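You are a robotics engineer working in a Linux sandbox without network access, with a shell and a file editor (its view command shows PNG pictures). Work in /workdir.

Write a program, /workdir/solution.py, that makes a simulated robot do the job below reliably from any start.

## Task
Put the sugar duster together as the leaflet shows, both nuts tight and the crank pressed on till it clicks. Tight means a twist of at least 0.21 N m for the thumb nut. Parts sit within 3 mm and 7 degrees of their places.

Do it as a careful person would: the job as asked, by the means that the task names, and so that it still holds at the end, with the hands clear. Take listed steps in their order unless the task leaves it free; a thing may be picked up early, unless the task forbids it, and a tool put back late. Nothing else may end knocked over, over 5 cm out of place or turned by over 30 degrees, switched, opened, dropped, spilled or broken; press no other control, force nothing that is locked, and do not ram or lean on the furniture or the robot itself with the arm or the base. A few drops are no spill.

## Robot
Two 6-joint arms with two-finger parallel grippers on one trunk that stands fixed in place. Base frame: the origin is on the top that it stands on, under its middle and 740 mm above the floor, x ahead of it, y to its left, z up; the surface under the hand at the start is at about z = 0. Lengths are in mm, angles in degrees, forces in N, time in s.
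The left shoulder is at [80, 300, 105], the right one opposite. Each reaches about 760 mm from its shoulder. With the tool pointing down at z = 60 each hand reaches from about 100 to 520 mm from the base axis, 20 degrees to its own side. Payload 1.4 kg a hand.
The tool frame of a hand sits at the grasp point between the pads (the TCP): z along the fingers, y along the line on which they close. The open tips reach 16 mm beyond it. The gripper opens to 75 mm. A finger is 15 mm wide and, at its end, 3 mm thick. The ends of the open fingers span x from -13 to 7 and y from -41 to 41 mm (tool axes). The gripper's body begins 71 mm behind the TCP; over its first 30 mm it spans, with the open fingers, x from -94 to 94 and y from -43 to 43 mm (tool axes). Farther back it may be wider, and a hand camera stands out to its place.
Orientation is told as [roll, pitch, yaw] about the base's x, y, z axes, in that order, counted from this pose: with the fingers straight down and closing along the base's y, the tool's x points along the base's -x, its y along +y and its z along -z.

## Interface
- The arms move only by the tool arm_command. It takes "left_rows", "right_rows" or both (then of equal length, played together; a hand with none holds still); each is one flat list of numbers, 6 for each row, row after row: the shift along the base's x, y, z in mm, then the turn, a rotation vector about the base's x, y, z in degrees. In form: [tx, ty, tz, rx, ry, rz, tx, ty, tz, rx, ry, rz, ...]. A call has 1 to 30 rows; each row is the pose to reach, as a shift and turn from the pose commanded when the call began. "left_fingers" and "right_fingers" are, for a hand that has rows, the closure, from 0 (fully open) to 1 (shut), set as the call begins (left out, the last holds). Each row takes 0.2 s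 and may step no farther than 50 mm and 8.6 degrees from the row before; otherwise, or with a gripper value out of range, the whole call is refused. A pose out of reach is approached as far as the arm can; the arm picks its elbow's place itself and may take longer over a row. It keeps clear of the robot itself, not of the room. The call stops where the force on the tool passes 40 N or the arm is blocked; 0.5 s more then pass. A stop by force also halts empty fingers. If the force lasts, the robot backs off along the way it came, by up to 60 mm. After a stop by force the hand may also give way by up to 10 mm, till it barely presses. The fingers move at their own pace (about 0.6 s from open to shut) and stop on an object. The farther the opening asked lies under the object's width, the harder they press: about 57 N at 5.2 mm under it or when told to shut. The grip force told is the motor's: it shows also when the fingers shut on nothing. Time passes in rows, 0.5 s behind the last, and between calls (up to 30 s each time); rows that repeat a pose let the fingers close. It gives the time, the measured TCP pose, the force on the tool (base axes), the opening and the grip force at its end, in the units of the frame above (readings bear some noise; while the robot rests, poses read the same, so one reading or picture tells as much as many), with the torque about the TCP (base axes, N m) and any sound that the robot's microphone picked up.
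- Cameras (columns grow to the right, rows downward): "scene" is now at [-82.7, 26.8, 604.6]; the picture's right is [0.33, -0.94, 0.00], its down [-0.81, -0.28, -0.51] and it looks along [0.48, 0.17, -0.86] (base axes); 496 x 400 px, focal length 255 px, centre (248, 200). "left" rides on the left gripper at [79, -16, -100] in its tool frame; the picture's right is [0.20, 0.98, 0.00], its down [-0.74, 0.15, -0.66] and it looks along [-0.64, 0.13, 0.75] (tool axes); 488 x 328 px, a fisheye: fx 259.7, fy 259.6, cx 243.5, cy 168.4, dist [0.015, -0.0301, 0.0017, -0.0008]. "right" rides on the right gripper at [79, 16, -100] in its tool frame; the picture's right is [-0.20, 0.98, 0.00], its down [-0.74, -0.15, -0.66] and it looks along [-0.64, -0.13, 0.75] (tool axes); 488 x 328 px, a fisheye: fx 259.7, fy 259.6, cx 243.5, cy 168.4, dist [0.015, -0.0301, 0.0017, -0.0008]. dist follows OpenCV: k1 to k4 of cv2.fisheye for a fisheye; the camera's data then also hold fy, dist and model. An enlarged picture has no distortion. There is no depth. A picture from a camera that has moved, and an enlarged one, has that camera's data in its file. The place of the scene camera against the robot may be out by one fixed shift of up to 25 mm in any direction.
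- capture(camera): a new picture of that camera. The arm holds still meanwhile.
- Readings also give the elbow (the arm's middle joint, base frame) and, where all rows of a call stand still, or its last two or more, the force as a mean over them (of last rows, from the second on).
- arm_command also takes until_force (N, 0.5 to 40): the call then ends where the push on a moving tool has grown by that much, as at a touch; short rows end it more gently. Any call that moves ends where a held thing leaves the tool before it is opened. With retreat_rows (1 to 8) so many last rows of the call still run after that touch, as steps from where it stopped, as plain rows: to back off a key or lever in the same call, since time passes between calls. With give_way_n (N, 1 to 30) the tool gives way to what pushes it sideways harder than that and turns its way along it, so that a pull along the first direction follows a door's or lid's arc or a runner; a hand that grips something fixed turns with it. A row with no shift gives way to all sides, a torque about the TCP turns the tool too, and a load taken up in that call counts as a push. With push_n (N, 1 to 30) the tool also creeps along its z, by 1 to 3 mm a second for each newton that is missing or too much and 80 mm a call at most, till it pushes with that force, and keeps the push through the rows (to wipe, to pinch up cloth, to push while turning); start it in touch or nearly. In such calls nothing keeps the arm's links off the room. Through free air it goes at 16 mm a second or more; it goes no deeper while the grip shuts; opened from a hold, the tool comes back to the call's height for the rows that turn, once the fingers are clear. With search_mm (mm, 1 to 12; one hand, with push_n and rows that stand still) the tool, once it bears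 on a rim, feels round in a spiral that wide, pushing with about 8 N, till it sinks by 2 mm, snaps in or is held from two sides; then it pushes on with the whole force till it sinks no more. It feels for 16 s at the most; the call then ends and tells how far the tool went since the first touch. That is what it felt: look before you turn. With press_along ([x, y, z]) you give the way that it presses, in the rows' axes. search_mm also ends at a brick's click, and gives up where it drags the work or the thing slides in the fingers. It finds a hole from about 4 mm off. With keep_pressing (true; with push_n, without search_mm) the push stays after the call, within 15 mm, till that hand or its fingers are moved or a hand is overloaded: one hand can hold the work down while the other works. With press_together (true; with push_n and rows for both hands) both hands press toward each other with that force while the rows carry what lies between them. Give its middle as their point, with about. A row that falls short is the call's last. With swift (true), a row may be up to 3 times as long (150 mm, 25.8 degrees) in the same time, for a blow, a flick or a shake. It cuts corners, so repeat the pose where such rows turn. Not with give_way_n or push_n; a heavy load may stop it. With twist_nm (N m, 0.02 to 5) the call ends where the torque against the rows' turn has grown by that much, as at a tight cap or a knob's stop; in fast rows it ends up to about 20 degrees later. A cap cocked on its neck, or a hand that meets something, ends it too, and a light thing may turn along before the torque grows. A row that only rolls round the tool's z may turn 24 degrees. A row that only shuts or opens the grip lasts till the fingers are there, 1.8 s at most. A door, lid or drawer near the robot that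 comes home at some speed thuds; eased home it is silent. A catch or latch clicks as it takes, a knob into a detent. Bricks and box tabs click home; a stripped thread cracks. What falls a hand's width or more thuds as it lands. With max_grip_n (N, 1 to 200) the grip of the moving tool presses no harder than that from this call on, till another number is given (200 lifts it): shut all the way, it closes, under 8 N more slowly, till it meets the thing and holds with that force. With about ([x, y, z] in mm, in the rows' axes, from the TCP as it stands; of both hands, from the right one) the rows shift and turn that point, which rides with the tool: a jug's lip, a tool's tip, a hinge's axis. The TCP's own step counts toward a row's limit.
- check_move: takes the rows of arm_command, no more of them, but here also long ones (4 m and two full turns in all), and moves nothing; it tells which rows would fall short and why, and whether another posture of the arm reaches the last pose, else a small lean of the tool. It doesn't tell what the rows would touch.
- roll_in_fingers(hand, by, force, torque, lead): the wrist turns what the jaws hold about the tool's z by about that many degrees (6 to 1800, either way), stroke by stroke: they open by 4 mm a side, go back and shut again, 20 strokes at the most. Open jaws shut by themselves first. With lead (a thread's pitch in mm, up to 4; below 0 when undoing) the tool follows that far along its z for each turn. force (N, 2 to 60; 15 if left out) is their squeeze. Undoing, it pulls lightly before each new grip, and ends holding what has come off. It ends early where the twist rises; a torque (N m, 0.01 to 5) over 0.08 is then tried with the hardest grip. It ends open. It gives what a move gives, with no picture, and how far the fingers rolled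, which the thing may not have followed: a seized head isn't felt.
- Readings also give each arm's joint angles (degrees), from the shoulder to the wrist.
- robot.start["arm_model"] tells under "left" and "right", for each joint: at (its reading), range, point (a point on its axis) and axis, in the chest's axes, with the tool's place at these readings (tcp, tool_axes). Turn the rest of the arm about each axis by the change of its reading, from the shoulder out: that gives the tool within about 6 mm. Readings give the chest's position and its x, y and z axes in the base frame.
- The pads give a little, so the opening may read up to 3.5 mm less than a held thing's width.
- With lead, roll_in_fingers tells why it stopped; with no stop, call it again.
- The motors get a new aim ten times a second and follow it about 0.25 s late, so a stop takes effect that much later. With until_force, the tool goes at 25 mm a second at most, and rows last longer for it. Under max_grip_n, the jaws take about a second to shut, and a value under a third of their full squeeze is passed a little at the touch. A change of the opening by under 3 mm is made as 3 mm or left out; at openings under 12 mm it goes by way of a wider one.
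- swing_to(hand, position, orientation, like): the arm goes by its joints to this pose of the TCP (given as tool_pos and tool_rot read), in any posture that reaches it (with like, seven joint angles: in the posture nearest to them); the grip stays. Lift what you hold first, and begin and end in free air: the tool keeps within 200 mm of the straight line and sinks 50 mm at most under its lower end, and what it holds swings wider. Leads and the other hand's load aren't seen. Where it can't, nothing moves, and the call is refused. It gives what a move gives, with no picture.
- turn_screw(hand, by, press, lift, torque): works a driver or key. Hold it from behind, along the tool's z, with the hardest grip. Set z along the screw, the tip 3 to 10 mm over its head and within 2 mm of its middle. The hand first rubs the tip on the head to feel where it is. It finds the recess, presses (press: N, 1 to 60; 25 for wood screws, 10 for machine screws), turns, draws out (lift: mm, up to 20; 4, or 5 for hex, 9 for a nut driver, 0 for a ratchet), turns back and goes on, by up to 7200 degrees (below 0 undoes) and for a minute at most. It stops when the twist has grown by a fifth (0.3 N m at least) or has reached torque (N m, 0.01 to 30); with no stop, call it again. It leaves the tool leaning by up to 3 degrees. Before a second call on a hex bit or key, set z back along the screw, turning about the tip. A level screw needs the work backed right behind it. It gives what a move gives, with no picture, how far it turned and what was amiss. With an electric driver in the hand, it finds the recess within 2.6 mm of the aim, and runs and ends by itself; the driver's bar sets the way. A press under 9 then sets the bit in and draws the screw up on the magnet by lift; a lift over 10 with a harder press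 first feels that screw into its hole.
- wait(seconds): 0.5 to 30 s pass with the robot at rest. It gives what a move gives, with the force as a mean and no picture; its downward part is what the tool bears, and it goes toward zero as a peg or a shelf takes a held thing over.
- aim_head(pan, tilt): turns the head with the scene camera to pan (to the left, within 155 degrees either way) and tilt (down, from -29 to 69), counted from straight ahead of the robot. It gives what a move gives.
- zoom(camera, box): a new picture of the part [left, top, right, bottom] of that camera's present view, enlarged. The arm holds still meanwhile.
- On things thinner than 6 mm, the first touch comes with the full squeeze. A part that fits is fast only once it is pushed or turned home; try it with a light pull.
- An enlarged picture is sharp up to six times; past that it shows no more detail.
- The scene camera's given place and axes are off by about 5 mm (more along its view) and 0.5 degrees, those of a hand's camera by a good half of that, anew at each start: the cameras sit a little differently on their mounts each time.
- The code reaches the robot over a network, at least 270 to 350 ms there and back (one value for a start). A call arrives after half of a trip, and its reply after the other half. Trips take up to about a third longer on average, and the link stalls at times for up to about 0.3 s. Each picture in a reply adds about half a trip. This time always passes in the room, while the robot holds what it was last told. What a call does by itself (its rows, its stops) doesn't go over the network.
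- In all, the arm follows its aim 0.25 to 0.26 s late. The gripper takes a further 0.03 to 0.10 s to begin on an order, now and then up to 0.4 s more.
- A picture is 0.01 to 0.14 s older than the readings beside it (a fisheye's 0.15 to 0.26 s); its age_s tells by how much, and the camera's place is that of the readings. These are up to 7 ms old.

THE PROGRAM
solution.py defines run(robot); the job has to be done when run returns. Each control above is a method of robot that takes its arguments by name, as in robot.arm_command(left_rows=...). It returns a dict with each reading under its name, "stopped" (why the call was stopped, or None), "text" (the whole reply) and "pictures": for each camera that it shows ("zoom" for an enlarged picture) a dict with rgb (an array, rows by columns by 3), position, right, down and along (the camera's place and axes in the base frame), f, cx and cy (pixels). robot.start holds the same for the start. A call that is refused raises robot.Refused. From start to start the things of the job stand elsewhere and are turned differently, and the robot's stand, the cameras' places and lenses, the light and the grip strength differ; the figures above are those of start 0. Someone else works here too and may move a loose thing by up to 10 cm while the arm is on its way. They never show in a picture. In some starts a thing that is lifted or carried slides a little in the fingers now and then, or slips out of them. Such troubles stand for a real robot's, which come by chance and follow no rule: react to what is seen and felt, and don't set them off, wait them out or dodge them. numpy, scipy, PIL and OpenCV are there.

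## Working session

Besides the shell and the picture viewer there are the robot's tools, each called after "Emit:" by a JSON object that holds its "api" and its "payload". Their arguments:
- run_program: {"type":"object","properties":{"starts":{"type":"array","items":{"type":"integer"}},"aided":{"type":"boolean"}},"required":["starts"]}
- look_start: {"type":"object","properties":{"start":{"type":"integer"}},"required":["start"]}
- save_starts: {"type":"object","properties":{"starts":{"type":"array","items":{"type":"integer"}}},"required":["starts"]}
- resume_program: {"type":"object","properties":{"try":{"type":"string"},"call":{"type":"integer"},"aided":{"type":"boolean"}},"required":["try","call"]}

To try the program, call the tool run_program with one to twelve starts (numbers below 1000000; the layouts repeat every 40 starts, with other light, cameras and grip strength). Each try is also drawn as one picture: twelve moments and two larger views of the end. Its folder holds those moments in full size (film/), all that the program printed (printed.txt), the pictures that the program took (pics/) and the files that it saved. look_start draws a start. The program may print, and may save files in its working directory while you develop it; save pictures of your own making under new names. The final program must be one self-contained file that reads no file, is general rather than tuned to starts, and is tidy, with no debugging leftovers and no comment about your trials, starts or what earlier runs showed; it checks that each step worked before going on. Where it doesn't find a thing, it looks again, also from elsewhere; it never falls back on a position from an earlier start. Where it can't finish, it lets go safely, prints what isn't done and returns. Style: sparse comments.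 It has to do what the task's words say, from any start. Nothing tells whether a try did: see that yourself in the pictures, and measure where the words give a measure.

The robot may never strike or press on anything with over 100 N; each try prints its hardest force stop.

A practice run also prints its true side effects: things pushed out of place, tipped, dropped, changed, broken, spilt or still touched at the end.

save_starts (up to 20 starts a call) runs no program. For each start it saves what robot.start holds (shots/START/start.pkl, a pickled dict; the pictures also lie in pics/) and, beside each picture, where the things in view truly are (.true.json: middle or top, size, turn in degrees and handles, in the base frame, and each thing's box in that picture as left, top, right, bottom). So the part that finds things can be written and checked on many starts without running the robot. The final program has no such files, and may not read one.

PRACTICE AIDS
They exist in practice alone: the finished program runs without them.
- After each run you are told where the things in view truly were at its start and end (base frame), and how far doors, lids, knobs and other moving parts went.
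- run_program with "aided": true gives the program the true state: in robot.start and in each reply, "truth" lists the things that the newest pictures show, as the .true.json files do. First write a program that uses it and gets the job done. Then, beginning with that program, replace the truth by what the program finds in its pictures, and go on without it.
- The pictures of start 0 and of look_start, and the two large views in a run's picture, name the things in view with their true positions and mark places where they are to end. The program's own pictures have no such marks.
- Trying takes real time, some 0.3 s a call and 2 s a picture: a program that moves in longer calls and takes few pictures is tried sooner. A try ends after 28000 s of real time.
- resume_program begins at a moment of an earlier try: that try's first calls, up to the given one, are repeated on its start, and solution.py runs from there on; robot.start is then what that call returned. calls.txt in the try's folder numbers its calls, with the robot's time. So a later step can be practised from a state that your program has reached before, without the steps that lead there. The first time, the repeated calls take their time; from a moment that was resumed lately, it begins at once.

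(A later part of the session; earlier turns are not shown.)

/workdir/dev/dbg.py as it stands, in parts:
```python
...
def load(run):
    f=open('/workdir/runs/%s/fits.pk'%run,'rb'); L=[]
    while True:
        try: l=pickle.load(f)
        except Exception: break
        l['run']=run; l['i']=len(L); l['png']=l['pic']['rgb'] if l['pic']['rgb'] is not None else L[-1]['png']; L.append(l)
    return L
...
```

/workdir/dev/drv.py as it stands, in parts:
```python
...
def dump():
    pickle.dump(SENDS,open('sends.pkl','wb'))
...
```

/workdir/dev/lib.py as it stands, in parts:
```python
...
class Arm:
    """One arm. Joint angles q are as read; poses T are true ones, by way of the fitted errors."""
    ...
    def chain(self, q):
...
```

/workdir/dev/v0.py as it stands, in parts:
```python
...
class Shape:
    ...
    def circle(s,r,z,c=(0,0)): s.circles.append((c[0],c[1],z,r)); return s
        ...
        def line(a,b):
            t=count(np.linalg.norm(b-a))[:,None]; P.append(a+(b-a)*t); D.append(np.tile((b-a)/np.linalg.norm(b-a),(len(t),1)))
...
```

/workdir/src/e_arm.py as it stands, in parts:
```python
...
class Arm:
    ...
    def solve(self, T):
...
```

```bash
cd /workdir && for s in 7 5; do echo "== $s"; grep -v "TEXT stops\|nudge" runs/040_start$s/log.txt | awk '/^DONE hopper tube/{on=1} on' | cut -c1-170 | grep -v "^search\|^follow\|^anchor" | head -36; done; grep "found sieve\|found hopper tube" runs/040_start7/log.txt
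```

```text
== 7
DONE hopper tube
CHECKPOINT hopper tube 1369.2
  spot sieve cup 0.98/255 [-0.19  1.18  1.17 -0.15  0.02 -0.  ]
sieve cup left cost 9.0 tilt 31 72 1375.3
  spot sieve cup 0.98/478 [ 0.76  0.13  0.57 -0.07 -0.08 -0.  ]
  at grip [-0.95  0.16  0.52  0.07 -0.4  -0.4 ]
  opening 51.8 54
  load 0.75/443 [ 3.09  2.03 -1.55 -0.11 -0.26 -0.  ]
  assembly 0.63/763 [ 0.19 -0.78  0.44  0.09  0.1   0.72]
  load 0.76/438 [-0.81 -0.1  -7.41 -0.14  1.12  0.  ]
  hopper tube 0.90/184 [ 0.22 -0.13  0.11  0.1   0.06  0.  ]
  load 0.71/436 [ 0.25  0.04 -0.12  0.02  0.04  0.  ]
  hopper tube 0.93/191 [ 0.21 -1.52  0.12  0.08  0.02  0.  ]
  over gate [-0.58  0.52 -1.56  0.96 -0.85 -2.19]
  sink to 42.5 at 44.54 [ -2.73   1.75 -44.54   0.83   1.53   0.23] [ 3.4 -0.9  6.1]
  pushed 0 [ -6.29   3.49 -38.35   0.33   0.21  -0.03] [-1.3  2.  -1.1]
  sink to 42.5 at 41.03 [ -2.35   1.52 -41.03   0.46   0.84   0.06] [ 4.5 -1.2  5.3]
  sink to 2.5 at 40.57 [ -6.72   2.27 -40.57   0.87   2.59   0.05] [ 4.  -2.4  6.7]
  pushed 0 [-11.02   4.15 -37.74   0.61   1.73   0.02] [-1.3  0.2  1.5]
  sink to 2.5 at 39.46 [ -8.76   3.62 -39.46   1.01   3.16   0.15] [ 4.6 -1.8  6.4]
  pushed 1.8 [-11.37   3.56 -37.79   0.48   1.57  -0.07] [-0.7  0.6  0.4]
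  sink to 2.5 at 39.43 [ -8.27   2.62 -39.43   0.9    2.96   0.12] [ 2.5 -0.9  6.2]
  pushed 2.8 [ -8.9    4.47 -37.7    0.85   0.89  -0.46] [-0.5 -0.5  1.7]
  sink to 2.5 at 39.24 [ -7.92   5.07 -39.24   1.43   2.73  -0.05] [ 4.4 -0.9  7.5]
   TRUTH hopper tube [350. 174. 158.] -126.0 {'tilt': 0}
   TRUTH sieve cup [356. 172. 203.] 71.0 {'tilt': 23}
  assembly 0.54/584 [-0.05  0.8   0.32  0.14  0.07 -0.14]
  sieve cup 0.19/275 [ 4.02  2.89  0.51 -0.33  0.37 -0.  ]
  PLACED [ -0.22   2.25   0.     0.    -0.   150.  ]
  assembly 0.64/1194 [-0.14 -2.77  0.05 -0.4   0.06  0.03]
  sieve cup 0.23/276 [-2.25  6.66  0.33  0.28  0.09 -0.  ]
  PLACED [ -0.22   2.25   0.    -0.    -0.   150.  ]
TROUBLE does not sit sieve cup
  spot sieve cup 0.20/199 [ 1.35  1.54  0.11 -0.01 -0.01 -0.  ]
TROUBLE the sieve cup is not where it was seen 1450.9
   TRUTH sieve cup [350. 173. 165.] 80.0 {'tilt': 0}
== 5
DONE hopper tube
CHECKPOINT hopper tube 1380.2
  spot sieve cup 0.98/257 [ 2.87  6.31  0.87 -0.12 -0.04  0.  ]
  tray 0.91/96 [-2.75  1.53 -0.16  0.   -0.   -0.18]
sieve cup right cost 7.9 tilt 31 72 1385.3
  spot sieve cup 0.99/452 [ 0.47  1.68 -0.05 -0.02  0.04 -0.  ]
  at grip [0.73 0.22 1.58 0.08 0.42 0.35]
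  opening 51.2 54
  load 0.76/437 [ 2.9  -1.35 -0.84  0.01 -0.42  0.  ]
  assembly 0.60/1040 [ 0.38  0.7   0.95  0.25 -0.03 -0.05]
  load 0.76/423 [ 0.39 -0.11 -0.13 -0.05 -0.11 -0.  ]
  hopper tube 0.93/199 [-0.16  0.   -0.16  0.04 -0.07 -0.  ]
  load 0.77/411 [ 0.05 -0.02  0.   -0.02 -0.02 -0.  ]
  hopper tube 0.91/194 [-0.42 -1.75 -0.11  0.04 -0.05  0.  ]
  over gate [ 0.3   0.06 -1.77  0.08 -0.09  1.1 ]
  sink to 42.5 at 44.38 [ -0.03   0.11 -44.38  -0.55   1.06   0.61] [2.5 1.9 5.3]
  pushed 0 [ -4.48  -2.83 -39.88  -0.49   0.13   0.42] [-0.9  0.1  1.1]
  sink to 42.5 at 41.76 [ -1.72   0.21 -41.76  -0.54   1.07   0.53] [2.4 2.9 5.6]
  sink to 2.5 at 39.41 [-10.35  -3.99 -39.41  -0.93   2.52   0.2 ] [-1.   0.2  5.2]
  pushed 0 [-10.87  -3.8  -37.86  -0.67   1.31   0.31] [-1.7  0.7 -0.1]
  sink to 2.5 at 39.49 [ -8.3   -2.54 -39.49  -0.88   2.9    0.28] [3.7 1.3 5.2]
  pushed 1.8 [ -8.54  -1.87 -37.09  -0.2    0.88   0.33] [-0.8  0.5  0. ]
  sink to 2.5 at 37.78 [ -8.99  -3.62 -37.78  -1.05   3.     0.06] [4.4 0.8 4.8]
  pushed 2.8 [ -9.84  -4.89 -35.09  -0.81   0.95   0.3 ] [-1.5 -0.3 -1.3]
  sink to 2.5 at 36.45 [ -9.27  -4.64 -36.45  -1.47   2.98   0.28] [4.  1.8 5.8]
   TRUTH hopper tube [ 333. -195.  158.] 164.0 {'tilt': 1}
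   TRUTH sieve cup [ 339. -192.  204.] 175.0 {'tilt': 22}
  assembly 0.60/800 [-1.36 -0.21  0.17  0.04 -0.03  0.28]
  sieve cup 0.14/295 [-3.04  5.54 -0.19  0.25 -0.27 -0.  ]
  PLACED [  -2.59   -0.9     0.     -0.     -0.   -105.  ]
  assembly 0.60/1384 [ 0.47  0.15  0.14  0.09  0.02 -0.12]
  sieve cup 0.09/344 [-3.57 -1.04 -0.63  0.12 -0.52  0.  ]
  PLACED [  -2.59   -0.9     0.     -0.     -0.   -105.  ]
TROUBLE does not sit sieve cup
  spot sieve cup 0.13/212 [-1.64 -5.41 -0.01  0.   -0.01  0.  ]
TROUBLE the sieve cup is not where it was seen 1452.8
found sieve cup [ 141.33 -173.17    2.48] 0.94/104
found hopper tube [124.32 -88.78   2.5 ] 0.86/119
```

```bash
cd /workdir && for s in 1 11 15 16 17 4 9; do echo "== $s"; grep -v "TEXT stops\|nudge" runs/040_start$s/log.txt | awk '/^sieve cup (left|right)/{on=1} /^DONE sieve/{on=0} on' | cut -c1-120 | grep -v "^search\|^follow\|^anchor\|spot\|at grip\|opening\|assembly\|TRUTH\|PLACED\|  sieve" | head -14; done; cat dev/dbg.py
```

```text
== 1
sieve cup left cost 8.7 tilt 39 72 1911.4
  load 0.79/460 [ 3.04  2.08 -1.25  0.19 -0.18 -0.  ]
  load 0.79/422 [ 0.28  0.02 -0.07 -0.01 -0.06  0.  ]
  hopper tube 0.94/183 [ 0.18  0.1   0.02  0.02  0.03 -0.  ]
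  load 0.78/402 [-0.05  0.03  0.02  0.01 -0.   -0.  ]
  hopper tube 0.93/187 [-0.03 -0.58  0.21 -0.03 -0.01 -0.  ]
  over gate [-0.   -0.04 -2.67  0.8  -0.17 -0.97]
  sink to 42.5 at 45.73 [ -0.99   0.53 -45.73   1.05   0.83  -0.55] [ 3.9 -0.5  4.8]
  pushed 0 [ -1.94   1.35 -35.74  -0.24  -1.07  -0.53] [-2.2  0.9 -2.1]
  sink to 42.5 at 43.46 [ -1.9    1.26 -43.46   1.04   0.98  -0.35] [ 3.1 -1.1  3.7]
  pushed 1.8 [ -1.05   0.1  -34.9   -0.1   -1.05  -0.52] [-0.2  1.1 -0.9]
  sink to 42.5 at 40.63 [  0.56   0.   -40.63   0.59   0.29  -0.2 ] [ 3.2 -1.7  3.2]
  sink to 2.5 at 36.19 [ -0.9    0.72 -36.19   0.84   0.69  -0.2 ] [ 3.5 -3.   4.1]
  sink to 2.5 at 32.60 [ -5.13   3.78 -32.6    1.07   1.17  -0.18] [0.2 0.4 3.2]
== 11
sieve cup left cost 9.6 tilt 43 72 1505.9
  load 0.73/486 [ 1.76  1.58  1.99  0.17 -0.05 -0.  ]
  load 0.76/389 [ 0.1   0.11  0.    0.04 -0.05 -0.  ]
  hopper tube 0.93/194 [ 0.64  0.4   0.29 -0.14  0.06 -0.  ]
  load 0.71/454 [ 0.17 -0.07 -0.03 -0.03 -0.01  0.  ]
  hopper tube 0.90/196 [ 0.15 -1.1  -0.2   0.01 -0.04  0.  ]
  over gate [-0.3   0.18 -4.46 -0.83 -0.94  1.92]
  sink to 42.5 at 44.83 [ -3.32   0.83 -44.83   0.43   1.89   0.44] [2.9 0.8 5.1]
  pushed 0 [ -6.26   3.12 -37.31   0.01  -0.23   0.41] [0.6 0.7 0.6]
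  sink to 42.5 at 39.81 [ -2.45   1.23 -39.81   0.26   0.88   0.27] [3.6 0.5 3.6]
  sink to 2.5 at 38.82 [ -6.47   3.34 -38.82   0.91   2.38   0.09] [1.5 0.2 4.3]
  pushed 0 [ -8.34   6.1  -34.94   0.72   0.61   0.41] [-1.4  0.6  0.2]
  sink to 2.5 at 36.21 [ -8.66   5.46 -36.21   1.27   2.78   0.33] [ 3.8 -0.3  4.2]
  pushed 1.8 [ -8.34   5.47 -34.48   0.56   0.72   0.4 ] [-0.9  0.5  2. ]
== 15
sieve cup right cost 9.3 tilt 35 72 2317.3
  load 0.75/455 [ 2.01  0.08 -1.13 -0.16 -0.03 -0.  ]
  load 0.76/402 [ 0.32 -0.14 -0.05 -0.09 -0.15  0.  ]
  hopper tube 0.86/191 [-0.44  0.83 -0.06  0.04 -0.06 -0.  ]
  load 0.75/407 [ 0.11 -0.01 -0.03 -0.01 -0.04 -0.  ]
  hopper tube 0.91/187 [-0.23 -1.48 -0.07  0.06 -0.03 -0.  ]
  over gate [-0.1  -0.28 -3.92  0.    0.83 -0.02]
  sink to 42.5 at 44.33 [ -2.25  -1.81 -44.33  -0.92   1.65  -0.11] [-2.1  1.8  4.6]
  pushed 0 [ -4.    -2.14 -43.37  -0.73   1.15  -0.18] [-3.6  0.2  2.9]
  pushed 1.8 [ -4.42  -1.45 -42.75  -0.54   0.73   0.14] [-1.9  0.4 -0.1]
  sink to 42.5 at 44.47 [ -0.55  -0.99 -44.47  -0.68   1.86  -0.31] [ 2.5 -0.1  4.8]
  pushed 2.8 [ -3.45   1.63 -43.58   0.28   0.55   0.2 ] [-0.6 -0.2  1.4]
  load 0.70/434 [-2.82  0.24 -0.03  0.37  4.97 -0.  ]
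  hopper tube 0.89/186 [ 0.19  1.23  0.03 -0.09  0.    0.  ]
== 16
sieve cup left cost 7.6 tilt 31 72 1268.0
  load 0.77/444 [ 2.09  0.96  0.32  0.26 -0.02  0.  ]
  load 0.78/409 [ 0.16  0.1  -0.06  0.07 -0.02  0.  ]
  hopper tube 0.89/193 [ 0.12  0.28  0.15 -0.04 -0.   -0.  ]
  load 0.80/415 [-0.03  0.01 -0.01  0.02 -0.01  0.  ]
  hopper tube 0.91/190 [-0.33 -1.62 -0.02  0.04 -0.05  0.  ]
  over gate [-0.44  0.33 -3.88  0.84 -0.08 -0.32]
  sink to 42.5 at 45.26 [ -3.09   1.18 -45.26   0.85   1.54  -0.2 ] [ 4.  -1.1  5.8]
  pushed 0 [  0.82  -1.63 -30.55  -0.63  -2.02  -0.41] [-2.7 -0.4 -2.9]
  sink to 42.5 at 40.56 [ -1.58  -0.79 -40.56   0.22   0.94  -0.16] [ 4.6 -0.7  4.8]
  sink to 2.5 at 35.19 [ -1.84  -0.36 -35.19   0.44   1.23  -0.12] [ 2.6 -0.8  3.7]
  sink to 2.5 at 22.09 [ -2.32   0.7  -22.09   0.04  -0.04   0.09] [1.1 0.3 3.9]
  sink to 2.5 at 15.21 [ -1.91  -0.34 -15.21   0.39   1.13  -0.09] [ 3.5 -1.   3. ]
  sink to 2.5 at 2.91 [-2.7  -0.57 -2.91 -0.28  0.18 -0.33] [0.7 1.4 2.1]
== 17
sieve cup right cost 7.8 tilt 31 72 1318.6
  load 0.76/428 [ 3.98 -0.58  0.59 -0.11 -0.55  0.  ]
  load 0.78/424 [-0.04 -0.02 -0.17  0.02 -0.01 -0.  ]
  hopper tube 0.95/191 [ 0.19  0.55  0.17 -0.08 -0.01 -0.  ]
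  load 0.77/406 [-0.03 -0.01  0.02 -0.02 -0.    0.  ]
  hopper tube 0.95/185 [-0.31 -0.55  0.07 -0.01 -0.04  0.  ]
  over gate [ 0.04  0.16 -3.21  0.25 -0.2   0.03]
  sink to 42.5 at 44.73 [ -1.14  -0.09 -44.73  -0.32   1.63   0.03] [3.5 1.1 5.7]
  pushed 0 [ -5.13  -0.83 -42.57  -0.08   0.95   0.07] [-3.2 -2.1  1.6]
  sink to 42.5 at 44.01 [ -3.17  -2.18 -44.01  -0.73   1.73  -0.12] [3.1 0.9 4.7]
  pushed 1.8 [ -2.42  -0.11 -38.79   0.32  -0.14   0.11] [-1.5 -0.9 -1.2]
  sink to 42.5 at 40.77 [ -0.53  -1.86 -40.77  -0.35   0.63  -0.12] [4.5 1.2 3.8]
  sink to 2.5 at 37.73 [ -3.42  -1.13 -37.73  -0.79   1.61   0.25] [3.  1.8 4. ]
  pushed 0 [ -6.29  -0.73 -29.74   0.26   0.21   0.22] [-2.8 -1.6 -2.8]
== 4
sieve cup left cost 28.7 tilt 48 72 1537.8
  load 0.77/517 [-0.94  0.6  -2.78 -0.13  0.11 -0.  ]
  load 0.78/433 [ 2.72 -0.08 -0.38 -0.04 -0.11  0.  ]
  hopper tube 0.91/195 [-0.72 -0.47  0.37  0.03  0.03 -0.  ]
  load 0.76/417 [ 0.47  0.04 -0.06 -0.01 -0.04 -0.  ]
  hopper tube 0.90/197 [-0.47 -0.4   0.75  0.07  0.04 -0.  ]
  over gate [ 0.37 -0.04 -2.91 -0.39  0.23  0.79]
  sink to 42.5 at 43.45 [ -0.39   0.01 -43.45   0.68   0.76   0.15] [ 4.5 -4.8  4.8]
  pushed 0 [  5.31  -4.71 -24.45  -2.    -1.94   0.36] [-3.5  3.  -2.8]
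  sink to 42.5 at 40.64 [ -0.25  -0.73 -40.64   0.39   0.38   0.02] [ 4.3 -4.8  2.7]
  sink to 2.5 at 40.43 [ -0.93  -0.21 -40.43   0.91   0.85  -0.1 ] [ 2.8 -4.5  4.2]
  pushed 0 [ 10.14 -10.22 -15.53  -3.22  -3.06   0.12] [-3.   2.  -3.5]
  sink to 2.5 at 12.42 [ -0.57  -1.5  -12.42   0.44   0.61  -0.23] [ 3.8 -4.8  2.9]
  pushed 1.8 [ 4.66 -4.06 -0.61 -1.16 -1.26  0.07] [-3.   3.8 -4.3]
== 9
sieve cup left cost 8.6 tilt 31 72 1332.5
  load 0.77/436 [ 3.43 -0.53 -0.77  0.04 -0.44  0.  ]
  load 0.78/409 [ 0.08  0.03 -0.02  0.01 -0.03 -0.  ]
  hopper tube 0.94/192 [-0.23 -0.25  0.24 -0.02 -0.03 -0.  ]
  load 0.78/414 [ 0.04  0.   -0.03  0.   -0.   -0.  ]
  hopper tube 0.96/188 [ 0.02  0.08  0.25 -0.    0.   -0.  ]
  over gate [-0.11 -0.17 -2.56 -0.01 -0.1  -0.07]
  sink to 42.5 at 44.94 [ -2.99   1.56 -44.94   0.83   1.67   0.05] [ 2.3 -3.1  4.5]
  pushed 0 [ -1.15   1.4  -33.78  -0.22  -1.65   0.09] [-0.8 -0.2 -0.1]
  sink to 42.5 at 38.78 [ -2.67  -0.49 -38.78  -0.02   0.57  -0.11] [ 3.9 -1.8  3.7]
  sink to 2.5 at 33.70 [ -3.06   0.69 -33.7    0.4    1.04   0.03] [ 3.7 -1.8  4.4]
  sink to 2.5 at 28.58 [ -4.05   1.26 -28.58   0.67   1.16   0.13] [ 3.9 -3.   3.2]
  sink to 2.5 at 23.19 [ -4.01   2.08 -23.19   0.48   1.19   0.21] [ 4.4 -0.6  4. ]
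  sink to 2.5 at 18.30 [ -4.86   2.   -18.3    0.55   1.44   0.17] [ 3.9 -0.2  3.5]
import numpy as np, cv2
from PIL import Image
import lib
from lib import *
LAST=[]
_best=lib.Fit.best
def best(self,*a,**k):
    m=_best(self,*a,**k); LAST.append((self,m)); return m
lib.Fit.best=best
def picture(view,fits,scale=2,prior=False):
    im=cv2.resize((255*(view.rgb/255.)**.7).astype(np.uint8),None,fx=scale,fy=scale,interpolation=cv2.INTER_CUBIC)
    for f,m in fits:
        P,D=f.visible(m.T,5)
        if len(P)==0: continue
        u,n=view.across(apply(m.T,P),D@m.T[:3,:3].T); off,_=view.edges_near(u,n,2)
        for p,e in zip(u,np.abs(off).min(1)):
            cv2.circle(im,tuple(np.round(((p+.5)*scale-.5)*16).astype(int)),12,(0,255,0) if e<1 else (255,0,255),-1,cv2.LINE_AA,4)
    return im
def sheet(ims,cols,out='/workdir/m1.png'):
    h=max(i.shape[0] for i in ims); w=max(i.shape[1] for i in ims); W=np.zeros((h*((len(ims)+cols-1)//cols),w*cols,3),np.uint8)
    for k,i in enumerate(ims): W[k//cols*h:k//cols*h+i.shape[0],k%cols*w:k%cols*w+i.shape[1]]=i
    Image.fromarray(W).save(out)
import pickle
np.set_printoptions(precision=2,suppress=True,linewidth=170)
def shape_of(n): return FINGERS[int(n[1:])] if n[0]=='F' and n[1] in '-1' else getattr(lib,n).shape
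def load(run):
    f=open('/workdir/runs/%s/fits.pk'%run,'rb'); L=[]
    while True:
        try: l=pickle.load(f)
        except Exception: break
        l['run']=run; l['i']=len(L); l['png']=l['pic']['rgb'] if l['pic']['rgb'] is not None else L[-1]['png']; L.append(l)
    return L
def rebuild(l):
    v=View(dict(l['pic'],rgb=cv2.imdecode(l['png'],1)),l['cam']); return Fit(v,[(shape_of(n),S) for n,S in l['group'] if n],l['prior'],l['cov'],[(shape_of(n),S) for n,S in l['covers'] if n])
def show(L,cols=4,scale=1,refit=False):
    ims=[];last=None
    for l in L:
        f=rebuild(l); m=f.best() if refit else Match(l['T'],l['share'],l['count']); txt='%s %.2f/%d'%(l['group'][0][0],m.share,m.count)
        if last is not None and last is l['png']: fits.append((f,m)); ims.pop(); label+=' '+txt
        else: fits=[(f,m)]; label='%d %.0fs '%(l['i'],l['t'])+txt
        im=picture(f.view,fits,scale); cv2.putText(im,label,(3,14),0,.45,(0,0,0),3); cv2.putText(im,label,(3,14),0,.45,(255,255,0),1); ims.append(im); last=l['png']
    sheet(ims,cols)
```

```bash
cd /workdir && for s in 0 10 12 13; do echo "== $s"; grep -v "TEXT stops\|nudge" runs/034_start$s/log.txt | awk '/^sieve cup (left|right)/{on=1} /^DONE sieve/{on=0} on' | cut -c1-120 | grep -v "^search\|^follow\|^anchor\|spot\|at grip\|opening\|assembly\|TRUTH\|PLACED\|  sieve" | head -14; done; grep -n "def sink" -A22 /tmp/src_034/j_job.py;  grep -n "def push" -A12 /tmp/src_034/j_job.py
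```

```text
== 0
sieve cup left cost 7.7 tilt 31 72 1325.9
  load 0.77/452 [ 3.41 -0.27 -0.73 -0.13 -0.43  0.  ]
  load 0.78/432 [ 0.09  0.06 -0.04  0.03 -0.01 -0.  ]
  hopper tube 0.94/198 [-0.34 -0.13 -0.   -0.05 -0.04  0.  ]
  load 0.75/439 [ 0.01  0.01  0.01  0.   -0.   -0.  ]
  hopper tube 0.96/193 [-0.    0.57  0.27  0.01  0.03  0.  ]
  over gate [ 0.2  -0.03 -3.46 -0.27 -0.14  0.31]
  sink to 42.5 at 43.87 [ -5.28   1.37 -43.87   0.73   1.85  -0.29] [ 1.7 -2.4  7.5]
  sink to 42.5 at 36.31 [ -4.61   2.17 -36.31   0.27   0.24  -0.32] [ 4.7 -1.1  3.3]
  sink to 2.5 at 0.61 [-6.8   2.57 -0.61  0.78  1.54 -0.49] [ 3.3 -1.4  3.9]
== 10
sieve cup left cost 10.0 tilt 48 72 1238.5
  load 0.76/512 [ 0.28  2.38  1.09  0.21  0.18 -0.  ]
  load 0.73/421 [ 1.94  0.87 -0.15  0.08 -0.21  0.  ]
  hopper tube 0.95/202 [ 0.63 -0.28 -0.05 -0.05  0.11 -0.  ]
  load 0.73/407 [ 0.74  0.   -0.05 -0.03 -0.12  0.  ]
  hopper tube 0.92/208 [ 0.32 -2.95  0.18  0.05 -0.01  0.  ]
  over gate [-0.04 -0.25 -3.29  0.8  -0.29  0.02]
  sink to 42.5 at 38.83 [ -2.12   0.32 -38.83   0.55   0.5   -0.33] [ 2.9 -0.2  1.5]
  sink to 2.5 at 0.76 [-2.58  0.87 -0.76  0.75  0.73 -0.43] [ 3.1 -1.8  3.1]
== 12
sieve cup right cost 8.1 tilt 31 72 2071.2
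  load 0.73/437 [ 3.43 -1.52 -0.66  0.03 -0.43  0.  ]
  load 0.72/419 [-0.19 -0.03  0.04 -0.03  0.09  0.  ]
  hopper tube 0.94/189 [ 0.18  0.09  0.01  0.11 -0.03  0.  ]
  load 0.76/413 [-0.08  0.01  0.06 -0.   -0.03 -0.  ]
  hopper tube 0.92/183 [-0.09  1.    0.08  0.09 -0.05 -0.  ]
  over gate [-0.25 -0.24 -2.21 -0.3  -0.25 -1.35]
  sink to 42.5 at 45.28 [ -2.03  -0.66 -45.28  -0.64   1.42  -0.21] [4.6 0.  6.9]
  sink to 42.5 at 38.24 [ -3.23   0.67 -38.24   0.04   0.49  -0.  ] [6.5 0.6 4.8]
  sink to 2.5 at 0.96 [-5.3   0.46 -0.96 -0.16  1.57  0.31] [6.2 0.2 3.9]
== 13
sieve cup left cost 9.9 tilt 48 72 1997.5
  load 0.74/499 [ 0.04  0.6  -0.72  0.27  0.17 -0.  ]
  load 0.70/375 [ 0.94  0.32 -0.08 -0.02 -0.09  0.  ]
  hopper tube 0.93/210 [ 0.31 -0.17 -0.2   0.11  0.06  0.  ]
  load 0.73/443 [-0.53 -0.21  0.05  0.05  0.   -0.  ]
  hopper tube 0.91/193 [ 0.11 -1.27 -0.08  0.07 -0.01  0.  ]
  over gate [ 0.48 -0.78  1.99 -0.76 -0.19  1.92]
  sink to 42.5 at 38.90 [ -0.74  -0.85 -38.9    0.01   0.34  -0.03] [ 2.1 -0.2  4.2]
  sink to 2.5 at -0.39 [-1.68 -0.21  0.39  0.14  0.77 -0.14] [2.3 0.4 4.3]
91:    def sink(self, goal, aim, enough):
92-        """Lowers the load along the goal's axis toward the aim, and tells whether it gets low enough."""
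93-        arm = self.load.plan.arm
94-        arm.slide(raised(goal, aim) @ inv(self.load.T), 3, learn=False)
95-        for shake in 0, 1.8, 2.8:
96-            height = self.height(goal)
97-            log('  sink to', enough, 'at %.2f' % height, arm.miss(self.load.T, goal), arm.force)
98-            if height < enough:
99-                return True
100-            self.push(goal, 1.5 if shake else 3, shake)
101-            if self.height(goal) < height - 1:
102-                arm.slide(raised(goal, aim) @ inv(self.load.T), 3, learn=False)
103-        log('  sink to', enough, 'at %.2f' % self.height(goal), arm.miss(self.load.T, goal), arm.force)
104-        return self.height(goal) < enough
105-
106-    def enter(self, step):
107-        """Brings the load over its seat and through the gates."""
108-        load, arm, kind = self.load, self.load.plan.arm, step.kind
109-        yaw = yaw_of(inv(self.seat(step)) @ load.plan.seat)
110-        weights = np.array([1, 1, .35, .4, .4, 1.7 if kind is BRIDGE else .4 if kind.symmetry else .1])
111-        self.travel(arm, arm.joints(raised(load.plan.seat, step.gates[0] + 16) @ inv(load.T)))
112-        self.sight_seat(step, step.gates[0], True)
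113-        for gate in step.gates:
82:    def push(self, goal, force, shake=0):
83-        """Bears down on the load where it is, shaking the wrist less and less."""
84-        arm, t = self.load.plan.arm, np.arange(12) * np.pi / 2.5
85-        way = np.sign(arm.rates(goal[:3, 3])[2]) * [0, -1, -1, 0, 0, 0]
86-        aim = arm.joints(raised(goal, self.height(goal)) @ inv(self.load.T)) + arm.sag + SLIDING * way
87-        aim += arm.lead(goal[:3, 3], force)
88-        swings = np.c_[np.zeros((len(t), 3)), np.cos(t), 1.2 * np.sin(t), 2 * np.cos(t + .8)] * np.linspace(1, .4, len(t))[:, None]
89-        arm.send([*(aim + shake * swings), aim] if shake else [aim] * 3)
90-
91-    def sink(self, goal, aim, enough):
92-        """Lowers the load along the goal's axis toward the aim, and tells whether it gets low enough."""
93-        arm = self.load.plan.arm
94-        arm.slide(raised(goal, aim) @ inv(self.load.T), 3, learn=False)
```

```bash
cd /workdir && cat > dev/sends.py <<'EOF'
import pickle,sys,numpy as np
np.set_printoptions(precision=2,suppress=True,linewidth=200,formatter={'float':lambda x:'%5.2f'%x})
S=pickle.load(open('/workdir/runs/%s/sends.pkl'%sys.argv[1],'rb')); t0,t1=float(sys.argv[2]),float(sys.argv[3])
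first=True
for s in S:
    if t0<=s['t']<=t1:
        if first: print('q',s['q']); first=False
        print('%.0f n%2d'%(s['t'],len(s['aims'])),'dq',s['q']-s['q0'],'aim-q',s['aims'][-1]-s['q'],'sag',s['sag'][1:5],'F',s['F'])
EOF
python3 dev/sends.py 040_start4 1552 1590 | cut -c1-170; python3 dev/sends.py 040_start16 1283 1312 | cut -c1-170
```

```text
q [72.23 41.62 68.19 40.18 48.40 -56.41]
1552 n 3 dq [ 0.01 -0.04 -0.00  0.01 -0.01  1.00] aim-q [ 0.03 -0.30 -1.18  0.89  0.02  0.41] sag [-0.33  0.13 -0.24  0.01] F [-1.30  2.50 -2.90]
1555 n 2 dq [ 0.01 -0.00 -0.48  0.32 -0.01  0.22] aim-q [ 0.02 -0.29 -0.70  0.56  0.03  0.19] sag [-0.33 -0.11 -0.00  0.01] F [-1.80  3.70  1.00]
1557 n 8 dq [ 0.07 -0.26 -5.92  6.51  0.10  0.20] aim-q [ 0.27 -1.56 -1.55  1.21  0.60  0.18] sag [-0.33 -0.11 -0.00  0.01] F [ 1.60  0.40 -2.70]
1564 n16 dq [-23.79 -30.94 10.39  0.76 41.91 51.59] aim-q [-0.37  0.39  0.59 -1.13  0.42  0.62] sag [-0.33 -0.53  0.39  0.01] F [ 0.80 -1.40  1.60]
1567 n 3 dq [-0.58 -1.12  1.31 -1.38 -0.61  0.21] aim-q [-0.35 -1.32  0.76 -1.04 -0.70  0.59] sag [-0.64 -0.20 -0.03 -0.19] F [ 3.80 -5.40  6.30]
1569 n 3 dq [ 0.10 -0.02  2.40 -1.79 -0.01 -0.01] aim-q [-0.12 -0.62  0.26 -0.75 -0.19  0.06] sag [-0.64  0.02 -0.28 -0.19] F [ 3.00 -3.90  3.80]
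1571 n 3 dq [ 0.06 -0.00  0.32 -0.19  0.01 -0.70] aim-q [-0.07 -0.63  0.50 -1.05 -0.21 -0.41] sag [-0.64 -0.22 -0.18 -0.19] F [ 2.00 -2.00  1.00]
1572 n 3 dq [-0.02 -0.01 -0.01 -0.11  0.01 -0.01] aim-q [ 0.01 -0.62 -0.16 -1.05 -0.20 -0.72] sag [-0.64 -0.18 -0.31 -0.19] F [-0.80  0.40 -1.40]
1574 n 3 dq [ 0.03  0.00  1.00 -1.11 -0.00  0.02] aim-q [-0.05 -0.64  0.88 -0.94 -0.19 -0.12] sag [-0.64 -0.18 -0.36 -0.19] F [ 3.40 -3.70  4.10]
1575 n 4 dq [-0.12 -1.67  3.01 -2.39  0.20  0.60] aim-q [-0.31 -1.05  0.47 -0.73  0.57  0.60] sag [-0.64 -0.18 -0.36 -0.19] F [ 4.50 -4.80  4.80]
1578 n 3 dq [ 0.01  1.71  0.06  2.05 -0.30  0.00] aim-q [ 0.00  0.91 -0.73  2.30  0.18  0.08] sag [-0.64 -0.18 -0.36 -0.19] F [-3.50  3.00 -2.80]
1580 n 6 dq [-0.08 -1.47  0.02 -1.89  0.29  0.10] aim-q [-0.24 -1.28  0.39 -0.88  0.58  0.50] sag [-0.64 -0.18 -0.36 -0.19] F [ 4.30 -4.80  2.70]
1582 n 5 dq [ 0.01 -0.65  1.26 -1.31  0.09  0.10] aim-q [-0.25 -1.01  1.05 -1.12  0.49  0.41] sag [-0.64 -0.18 -0.36 -0.19] F [ 2.80 -4.50  4.20]
1583 n 3 dq [ 0.11  1.94  0.05  3.72 -0.20  0.00] aim-q [-0.04  0.89 -1.11  1.05  0.01 -0.13] sag [-0.64 -0.18 -0.36 -0.19] F [-3.00  2.00 -3.50]
1586 n 9 dq [-0.07 -2.96  7.26 -9.50  0.42 -0.00] aim-q [-0.27 -1.06  0.76 -1.29  0.28  0.42] sag [-0.64 -0.18 -0.36 -0.19] F [ 3.80 -4.80  2.90]
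1589 n13 dq [ 0.08  1.07 -0.04  1.42 -0.39  0.09] aim-q [-0.03  0.87 -0.60  0.96 -0.03 -0.19] sag [-0.64 -0.18 -0.36 -0.19] F [-3.00  3.80 -4.30]
q [21.79 -1.62 77.28 74.59 88.10 -3.29]
1289 n24 dq [-56.64 -21.84 -13.83 36.50 -2.00 -3.69] aim-q [-0.29  0.44  0.51 -0.77 -0.52 -0.53] sag [-0.24 -0.28 -0.01  0.15] F [-0.70 -1.70  2.40]
1292 n 2 dq [ 0.30 -2.16  1.75 -0.98  0.00 -0.01] aim-q [ 0.32 -0.69  0.78 -1.18 -0.45 -0.40] sag [-0.57 -0.18 -0.09  0.17] F [ 2.70 -0.10  3.70]
1294 n 3 dq [-0.25  0.02  2.79 -2.03 -0.02  0.69] aim-q [ 0.25 -0.17  0.51 -1.07  0.19  0.81] sag [-0.15  0.04 -0.40  0.17] F [ 2.10 -0.10  2.40]
1295 n 3 dq [-0.01 -0.02  0.38 -0.51 -0.59 -0.09] aim-q [ 0.01 -0.13  0.83 -1.11 -0.43  0.27] sag [-0.15 -0.07 -0.41  0.17] F [ 1.10 -0.80  4.20]
1297 n 3 dq [-0.03 -0.00  1.29 -1.31  0.11 -0.01] aim-q [ 0.03 -0.15  1.14 -0.75  0.12  0.19] sag [-0.15  0.08 -0.44  0.23] F [ 0.50 -1.90  3.40]
1298 n 4 dq [ 0.50 -1.72  2.05 -1.83  0.60 -0.01] aim-q [ 0.47 -0.62  1.44 -0.72  1.06 -0.47] sag [-0.15  0.08 -0.44  0.23] F [ 4.00 -1.10  5.80]
1300 n 3 dq [-0.19  2.38 -0.06  1.55 -0.01 -0.00] aim-q [ 0.32  0.71 -0.55  2.00  0.41 -0.01] sag [-0.15  0.08 -0.44  0.23] F [-2.70 -0.40 -2.90]
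1302 n 5 dq [ 0.21 -2.30  0.81 -1.58  0.29 -0.19] aim-q [ 0.45 -0.71  0.69 -0.68  0.77 -0.28] sag [-0.15  0.08 -0.44  0.23] F [ 4.60 -0.70  4.80]
1304 n 5 dq [-0.01 -0.81  2.18 -1.72 -0.10 -0.00] aim-q [ 0.47 -0.45  0.58 -0.48 -0.53 -0.27] sag [-0.15  0.08 -0.44  0.23] F [ 2.60 -0.80  3.70]
1306 n 5 dq [ 0.03  0.71  2.01 -1.40 -0.21 -0.10] aim-q [ 0.45  0.70  0.26 -0.33 -0.31 -0.17] sag [-0.15  0.08 -0.44  0.23] F [ 1.10  0.30  3.90]
1308 n 5 dq [-0.01 -2.08  3.94 -3.07  0.21  0.09] aim-q [ 0.47 -0.45  0.27 -0.28  0.89  0.75] sag [-0.15  0.08 -0.44  0.23] F [ 3.50 -1.00  3.00]
1309 n 5 dq [ 0.16  0.70  1.86 -1.43  0.42  0.21] aim-q [ 0.32  0.72  0.41 -0.43  0.47  0.55] sag [-0.15  0.08 -0.44  0.23] F [ 0.70  1.40  2.10]
1311 n 4 dq [-0.03 -1.39  2.30 -2.12 -0.39  0.09] aim-q [ 0.36 -0.69  0.70 -0.40 -0.53  0.47] sag [-0.15  0.08 -0.44  0.23] F [ 3.30 -1.90  3.50]
```

```bash
cd /workdir && cat > dev/fr.py <<'EOF'
import pickle,glob,sys,numpy as np
sys.path.insert(0,'/workdir/dev'); import lib
from lib import *
np.set_printoptions(precision=2,suppress=True,linewidth=200)
class R: start={'pictures':{'left':0,'right':0}}
Arm.note=lambda s,r: setattr(s,'q',np.zeros(6))
A={h:Arm(R,h) for h in('left','right')}
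def torques(arm,q):
    T,P,hinges=arm.chain(q)
    centres=np.r_[(P[:4]+P[1:5])/2,[P[4],P[4]+70*T[:3,2]]]; masses=np.array([0,1,1,.4,.4,.7])
    levers=np.array([masses[j:]@(centres[j:]-P[j]) for j in range(6)])
    return 9.81e-3*(levers[:,0]*hinges[:,1]-levers[:,1]*hinges[:,0])
D=[]
for d in sorted(glob.glob('/workdir/runs/040_*')+glob.glob('/workdir/runs/034_*')):
    try: S=pickle.load(open(d+'/sends.pkl','rb'))
    except Exception: continue
    for s in S:
        a=np.vstack([s['a0'],s['aims']]); 
        hold=0
        while hold+2<=len(a) and np.allclose(a[-1-hold],a[-2-hold]): hold+=1
        D.append(dict(run=d[-11:].split('/')[-1],hand=s['hand'],q=s['q'],q0=s['q0'],lag=a[-1]-s['q'],aims=a,hold=hold,tau=torques(A[s['hand']],s['q']),tag=s['tag'],t=s['t'],opening=s['opening'],sag=s['sag'],F=s['F']))
pickle.dump(D,open('/tmp/fr.pkl','wb')); print(len(D))
EOF
python3 dev/fr.py; cat > /tmp/p.py <<'EOF'
import pickle,numpy as np,cv2
D=pickle.load(open('/tmp/fr.pkl','rb'))
W=np.full((900,1500,3),255,np.uint8)
cols=[(255,0,0),(0,160,0),(0,0,255),(200,120,0),(160,0,160),(0,160,160)]
runs=sorted({d['run'] for d in D})
for j in range(6):
    x0,y0=j%3*500,j//3*450
    pts=[]
    for d in D:
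        a=d['aims']
        if d['hold']>=3 and len(a)>7:
            last=a[-1-d['hold']]-a[-4-d['hold']]
            if abs(last[j])>1.2 and abs(d['q'][j]-d['q0'][j])>2: pts.append((d['tau'][j] if j in(1,2,3,4) else d['tau'][1],d['lag'][j],np.sign(last[j]),runs.index(d['run'])))
    pts=np.array(pts); lo,hi=pts[:,0].min(),pts[:,0].max()
    for v in(-2,-1,0,1,2): cv2.line(W,(x0,y0+225-int(v*100)),(x0+490,y0+225-int(v*100)),(200,200,200),1)
    for t,l,s,r in pts: cv2.circle(W,(x0+10+int((t-lo)/(hi-lo)*470),y0+225-int(np.clip(l,-2.2,2.2)*100)),1,(220,0,0) if s>0 else (0,0,220),-1)
    cv2.putText(W,'J%d tau %.2f..%.2f n%d'%(j+1,lo,hi,len(pts)),(x0+5,y0+15),0,.5,(0,0,0),1)
from PIL import Image; Image.fromarray(W).save('/workdir/m1.png')
EOF
python3 /tmp/p.py
```

```text
14611
```

View /workdir/m1.png

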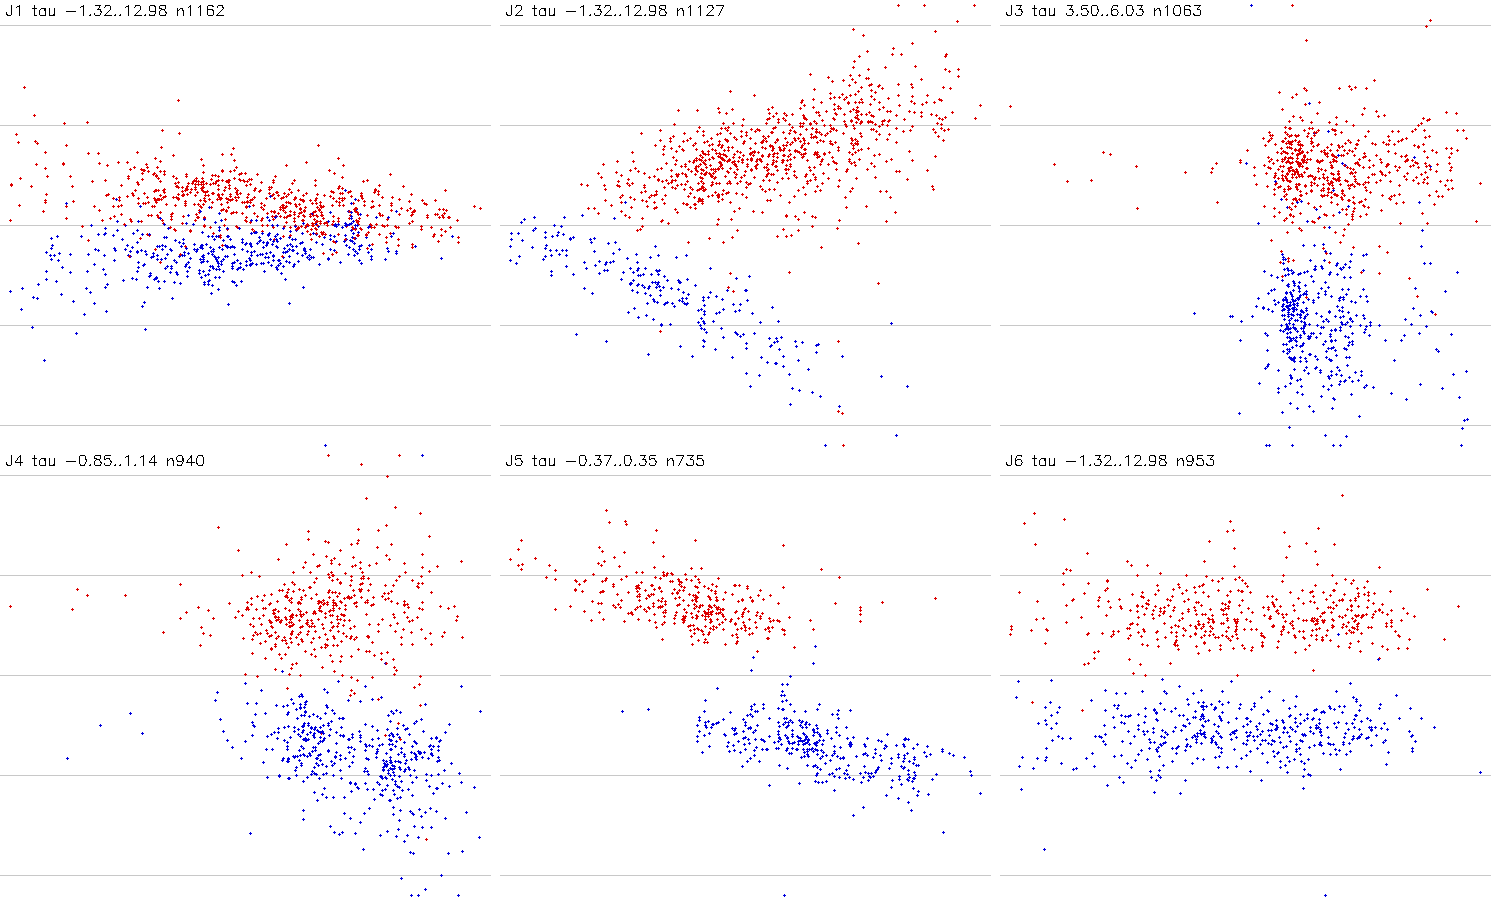

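```bash
cd /workdir && cat > /tmp/p.py <<'EOF'
import pickle,numpy as np,cv2
np.set_printoptions(precision=2,suppress=True,linewidth=200)
D=pickle.load(open('/tmp/fr.pkl','rb'))
SL=np.array([.33,1.15,.65,.65,.7,.5])
nxt={}
for d in D[::-1]:
    k=(d['run'],d['hand']); n=nxt.get(k); d['learn']=n is not None and not np.allclose(n['sag'],d['sag']) and n['sag'].any(); nxt[k]=d
for d in D:
    a=d['aims']; n=len(a)-1
    d['cls']='travel' if d['hold']>=3 and n>5 else 'nudge' if n==3 and d['hold']==1 and d['learn'] and np.sum(np.abs(a[1]-d['q0']-d['sag'])<1e-6)>0 else 'slide' if d['hold']==1 and d['learn'] else None
pickle.dump(D,open('/tmp/fr2.pkl','wb'))
for j in range(6):
  for cls in('travel','slide','nudge'):
    X=[];Y=[];old=[];G=[]
    for d in D:
        if d['cls']!=cls: continue
        a=d['aims']; dq=d['q'][j]-d['q0'][j]
        if cls=='nudge':
            if abs(a[1][j]-d['q0'][j]-d['sag'][j])<1e-6: continue
            w=np.sign(a[1][j]-d['q0'][j]-d['sag'][j])
            if dq*w<.15: continue
        else:
            k=min(len(a)-1,d['hold']+3); last=a[-1][j]-a[-1-k][j]; w=np.sign(last)
            if abs(dq)<1 or (cls=='slide' and dq*w<0) or abs(last)<.3: continue
        t=d['tau'][j] if j in(1,2,3,4) else 0
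        X.append([1,t,w,w*abs(t)]); Y.append(d['lag'][j]); old.append(d['lag'][j]-d['sag'][j]-SL[j]*w); G.append((d['run'],d['hand']))
    X,Y,old=np.array(X),np.array(Y),np.array(old); ok=np.abs(old)<2
    c=np.linalg.lstsq(X[ok],Y[ok],rcond=None)[0]; r=Y-X@c
    r2=r.copy(); C=[]
    for g in set(G):
        m=np.array([x==g for x in G])&ok
        Z=X[m][:,[0,2]]
        if m.sum()>8: e=np.linalg.solve(Z.T@Z+np.eye(2),Z.T@r[m]); r2[m]-=Z@e; C.append(e)
    mad=lambda x:1.48*np.median(np.abs(x))
    print('J%d %-6s n%4d'%(j+1,cls,len(Y)),'coef',np.round(c,3),'old rms %.2f mad %.2f | global %.2f %.2f | per run %.2f %.2f'%(old[ok].std(),mad(old),r[ok].std(),mad(r),r2[ok].std(),mad(r2)),'sd',np.std(C,0))
EOF
python3 /tmp/p.py
```

```text
J1 travel n1245 coef [-0.02  0.    0.25  0.  ] old rms 0.28 mad 0.26 | global 0.22 0.21 | per run 0.21 0.19 sd [0.05 0.07]
J1 slide  n  63 coef [0.03 0.   0.34 0.  ] old rms 0.26 mad 0.33 | global 0.20 0.17 | per run 0.20 0.17 sd nan
J1 nudge  n  89 coef [0.   0.   0.41 0.  ] old rms 0.23 mad 0.24 | global 0.22 0.18 | per run 0.20 0.18 sd [0. 0.]
J2 travel n1248 coef [-0.04 -0.02  0.18  0.11] old rms 0.61 mad 0.63 | global 0.37 0.24 | per run 0.32 0.25 sd [0.15 0.12]
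J2 slide  n 915 coef [ 0.05 -0.04  0.3   0.12] old rms 0.52 mad 0.51 | global 0.43 0.23 | per run 0.31 0.22 sd [0.34 0.06]
J2 nudge  n 234 coef [ 0.19 -0.05  0.67  0.05] old rms 0.36 mad 0.26 | global 0.50 0.28 | per run 0.41 0.25 sd [0.24 0.19]
J3 travel n1255 coef [ 0.48 -0.12  0.21  0.1 ] old rms 0.49 mad 0.42 | global 0.48 0.34 | per run 0.44 0.34 sd [0.17 0.12]
J3 slide  n1589 coef [ 0.53 -0.13  0.31  0.11] old rms 0.48 mad 0.48 | global 0.52 0.30 | per run 0.44 0.30 sd [0.31 0.09]
J3 nudge  n1354 coef [ 2.23 -0.41 -1.87  0.49] old rms 0.32 mad 0.33 | global 0.64 0.36 | per run 0.51 0.32 sd [0.46 0.23]
J4 travel n1180 coef [ 0.06 -0.23  0.47  0.4 ] old rms 0.40 mad 0.36 | global 0.35 0.28 | per run 0.32 0.26 sd [0.11 0.11]
J4 slide  n1623 coef [-0.02 -0.09  0.54  0.39] old rms 0.41 mad 0.35 | global 0.61 0.29 | per run 0.56 0.29 sd [0.24 0.09]
J4 nudge  n1513 coef [-0.15  0.01  0.42  0.53] old rms 0.30 mad 0.25 | global 0.60 0.28 | per run 0.55 0.29 sd [0.26 0.1 ]
J5 travel n1026 coef [ 0.01 -0.62  0.54  1.  ] old rms 0.28 mad 0.26 | global 0.20 0.17 | per run 0.18 0.15 sd [0.07 0.06]
J5 slide  n  98 coef [ 0.04 -0.94  0.57  0.9 ] old rms 0.30 mad 0.32 | global 0.24 0.20 | per run 0.24 0.20 sd nan
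J5 nudge  n 831 coef [ 0.04 -0.57  0.63  0.69] old rms 0.21 mad 0.19 | global 0.25 0.20 | per run 0.21 0.17 sd [0.11 0.1 ]
J6 travel n1124 coef [0.02 0.   0.59 0.  ] old rms 0.28 mad 0.26 | global 0.24 0.21 | per run 0.21 0.18 sd [0.09 0.08]
J6 slide  n 115 coef [0.03 0.   0.61 0.  ] old rms 0.25 mad 0.26 | global 0.23 0.18 | per run 0.23 0.18 sd [0. 0.]
J6 nudge  n1317 coef [0.04 0.   0.61 0.  ] old rms 0.22 mad 0.21 | global 0.20 0.17 | per run 0.17 0.16 sd [0.1  0.06]
numpy/_core/_methods.py:222: RuntimeWarning: Degrees of freedom <= 0 for slice
  ret = _var(a, axis=axis, dtype=dtype, out=out, ddof=ddof,
numpy/_core/_methods.py:180: RuntimeWarning: invalid value encountered in divide
  arrmean = um.true_divide(arrmean, div, out=arrmean,
numpy/_core/_methods.py:214: RuntimeWarning: invalid value encountered in scalar divide
  ret = ret.dtype.type(ret / rcount)
```

```bash
cd /workdir && cat > /tmp/p.py <<'EOF'
import pickle,numpy as np,cv2
np.set_printoptions(precision=2,suppress=True,linewidth=200)
D=pickle.load(open('/tmp/fr2.pkl','rb'))
def model(tau): 
    t=np.abs(tau); return np.array([0,-.03*tau[1],.5-.125*tau[2],-.12*tau[3],-.65*tau[4],0]), np.array([.36,.3+.12*t[1],.3+.11*t[2],.5+.42*t[3],.58+.85*t[4],.6])
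SM=[]
for d in D:
    if not d['cls']: continue
    a=d['aims']; b,f=model(d['tau'])
    for j in range(6):
        dq=d['q'][j]-d['q0'][j]
        if d['cls']=='nudge':
            if abs(a[1][j]-d['q0'][j]-d['sag'][j])<1e-6: continue
            w=np.sign(a[1][j]-d['q0'][j]-d['sag'][j])
            if dq*w<.15: continue
        else:
            k=min(len(a)-1,d['hold']+3); last=a[-1][j]-a[-1-k][j]; w=np.sign(last)
            if abs(dq)<1 or (d['cls']=='slide' and dq*w<0) or abs(last)<.3: continue
        SM.append(dict(g=(d['run'],d['hand']),j=j,q=d['q'][j],w=w,r=d['lag'][j]-b[j]-w*f[j],f=f[j],cls=d['cls'],dq=abs(dq),t=d['t'],tag=d['tag']))
pickle.dump(SM,open('/tmp/sm.pkl','wb'))
# periodogram of residual (and of residual*way) against joint angle
for j in range(6):
    out=[]
    for mode in(0,1):
        P=np.zeros(400); periods=np.geomspace(.5,120,400); N=0
        for g in {s['g'] for s in SM}:
            S=[s for s in SM if s['g']==g and s['j']==j and abs(s['r'])<1.2]
            if len(S)<25: continue
            q=np.array([s['q'] for s in S]); w=np.array([s['w'] for s in S]); r=np.array([s['r'] for s in S])
            Z=np.c_[np.ones(len(w)),w]; r=r-Z@np.linalg.lstsq(Z,r,rcond=None)[0]
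            if mode: r=r*w
            P+=np.abs(np.exp(2j*np.pi*q[None]/periods[:,None])@r)**2/len(r)/r.var(); N+=1
        P/=N; i=np.argsort(-P)[:3]; out.append(' '.join('%.1f:%.1f'%(periods[k],P[k]) for k in i))
    print('J%d'%(j+1),out)
# correlation of successive residuals of one joint, by distance moved in between
for j in(1,2,3,4,5):
    rows=[]
    for g in {s['g'] for s in SM}:
        S=[s for s in SM if s['g']==g and s['j']==j]
        for a,b in zip(S,S[1:]):
            if b['t']-a['t']<6 and abs(a['r'])<1.2 and abs(b['r'])<1.2: rows.append((abs(b['q']-a['q']),a['w']==b['w'],a['r'],b['r']))
    R=np.array(rows); s=''
    for same in(1,0):
        for lo,hi in((0,.5),(.5,1),(1,2),(2,4),(4,99)):
            m=(R[:,0]>=lo)&(R[:,0]<hi)&(R[:,1]==same)
            s+=' %5.2f(%3d)'%(np.corrcoef(R[m,2],R[m,3])[0,1] if m.sum()>8 else np.nan,m.sum())
        s+=' |'
    print('J%d'%(j+1),s)
EOF
python3 /tmp/p.py
```

```text
J1 ['75.2:1.7 74.2:1.7 76.3:1.7', '11.1:1.6 11.3:1.5 92.4:1.5']
J2 ['21.6:1.6 21.3:1.6 1.6:1.6', '0.7:1.5 1.4:1.4 8.1:1.4']
J3 ['109.0:2.6 107.5:2.6 110.5:2.6', '24.4:1.8 24.7:1.8 25.1:1.8']
J4 ['68.3:3.2 69.3:3.2 67.4:3.2', '26.1:1.8 25.8:1.8 26.5:1.8']
J5 ['69.3:1.7 68.3:1.7 70.2:1.7', '17.1:1.6 17.3:1.6 16.8:1.6']
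J6 ['6.4:1.9 6.3:1.7 10.6:1.7', '3.0:1.7 3.4:1.6 3.7:1.5']
J2   0.89( 16)  0.58( 72)  0.45(104)  0.30( 33)  0.39( 84) |   nan(  0)   nan(  8)  0.30(154) -0.06(114) -0.04(187) |
J3   0.65(146)  0.42(369)  0.39(694)  0.35(363)  0.23(262) |  0.68( 29)  0.33( 30)  0.06( 47)  0.22( 87)  0.17(549) |
J4   0.77(213)  0.54(358)  0.41(708)  0.48(376)  0.32(274) |  0.64(122)  0.23( 57)  0.20( 68)  0.20(156)  0.21(479) |
J5   0.72(186)  0.36( 87)  0.71( 24)  0.77( 11)  0.22( 64) |  0.62( 99)  0.07( 68)  0.35( 92)  0.15( 12)  0.15(125) |
J6   0.71(208)  0.38(184)  0.37( 87)  0.79( 29)  0.20( 63) |  0.53(152)  0.33(128)  0.23(154)  0.09( 54)  0.03( 88) |
```

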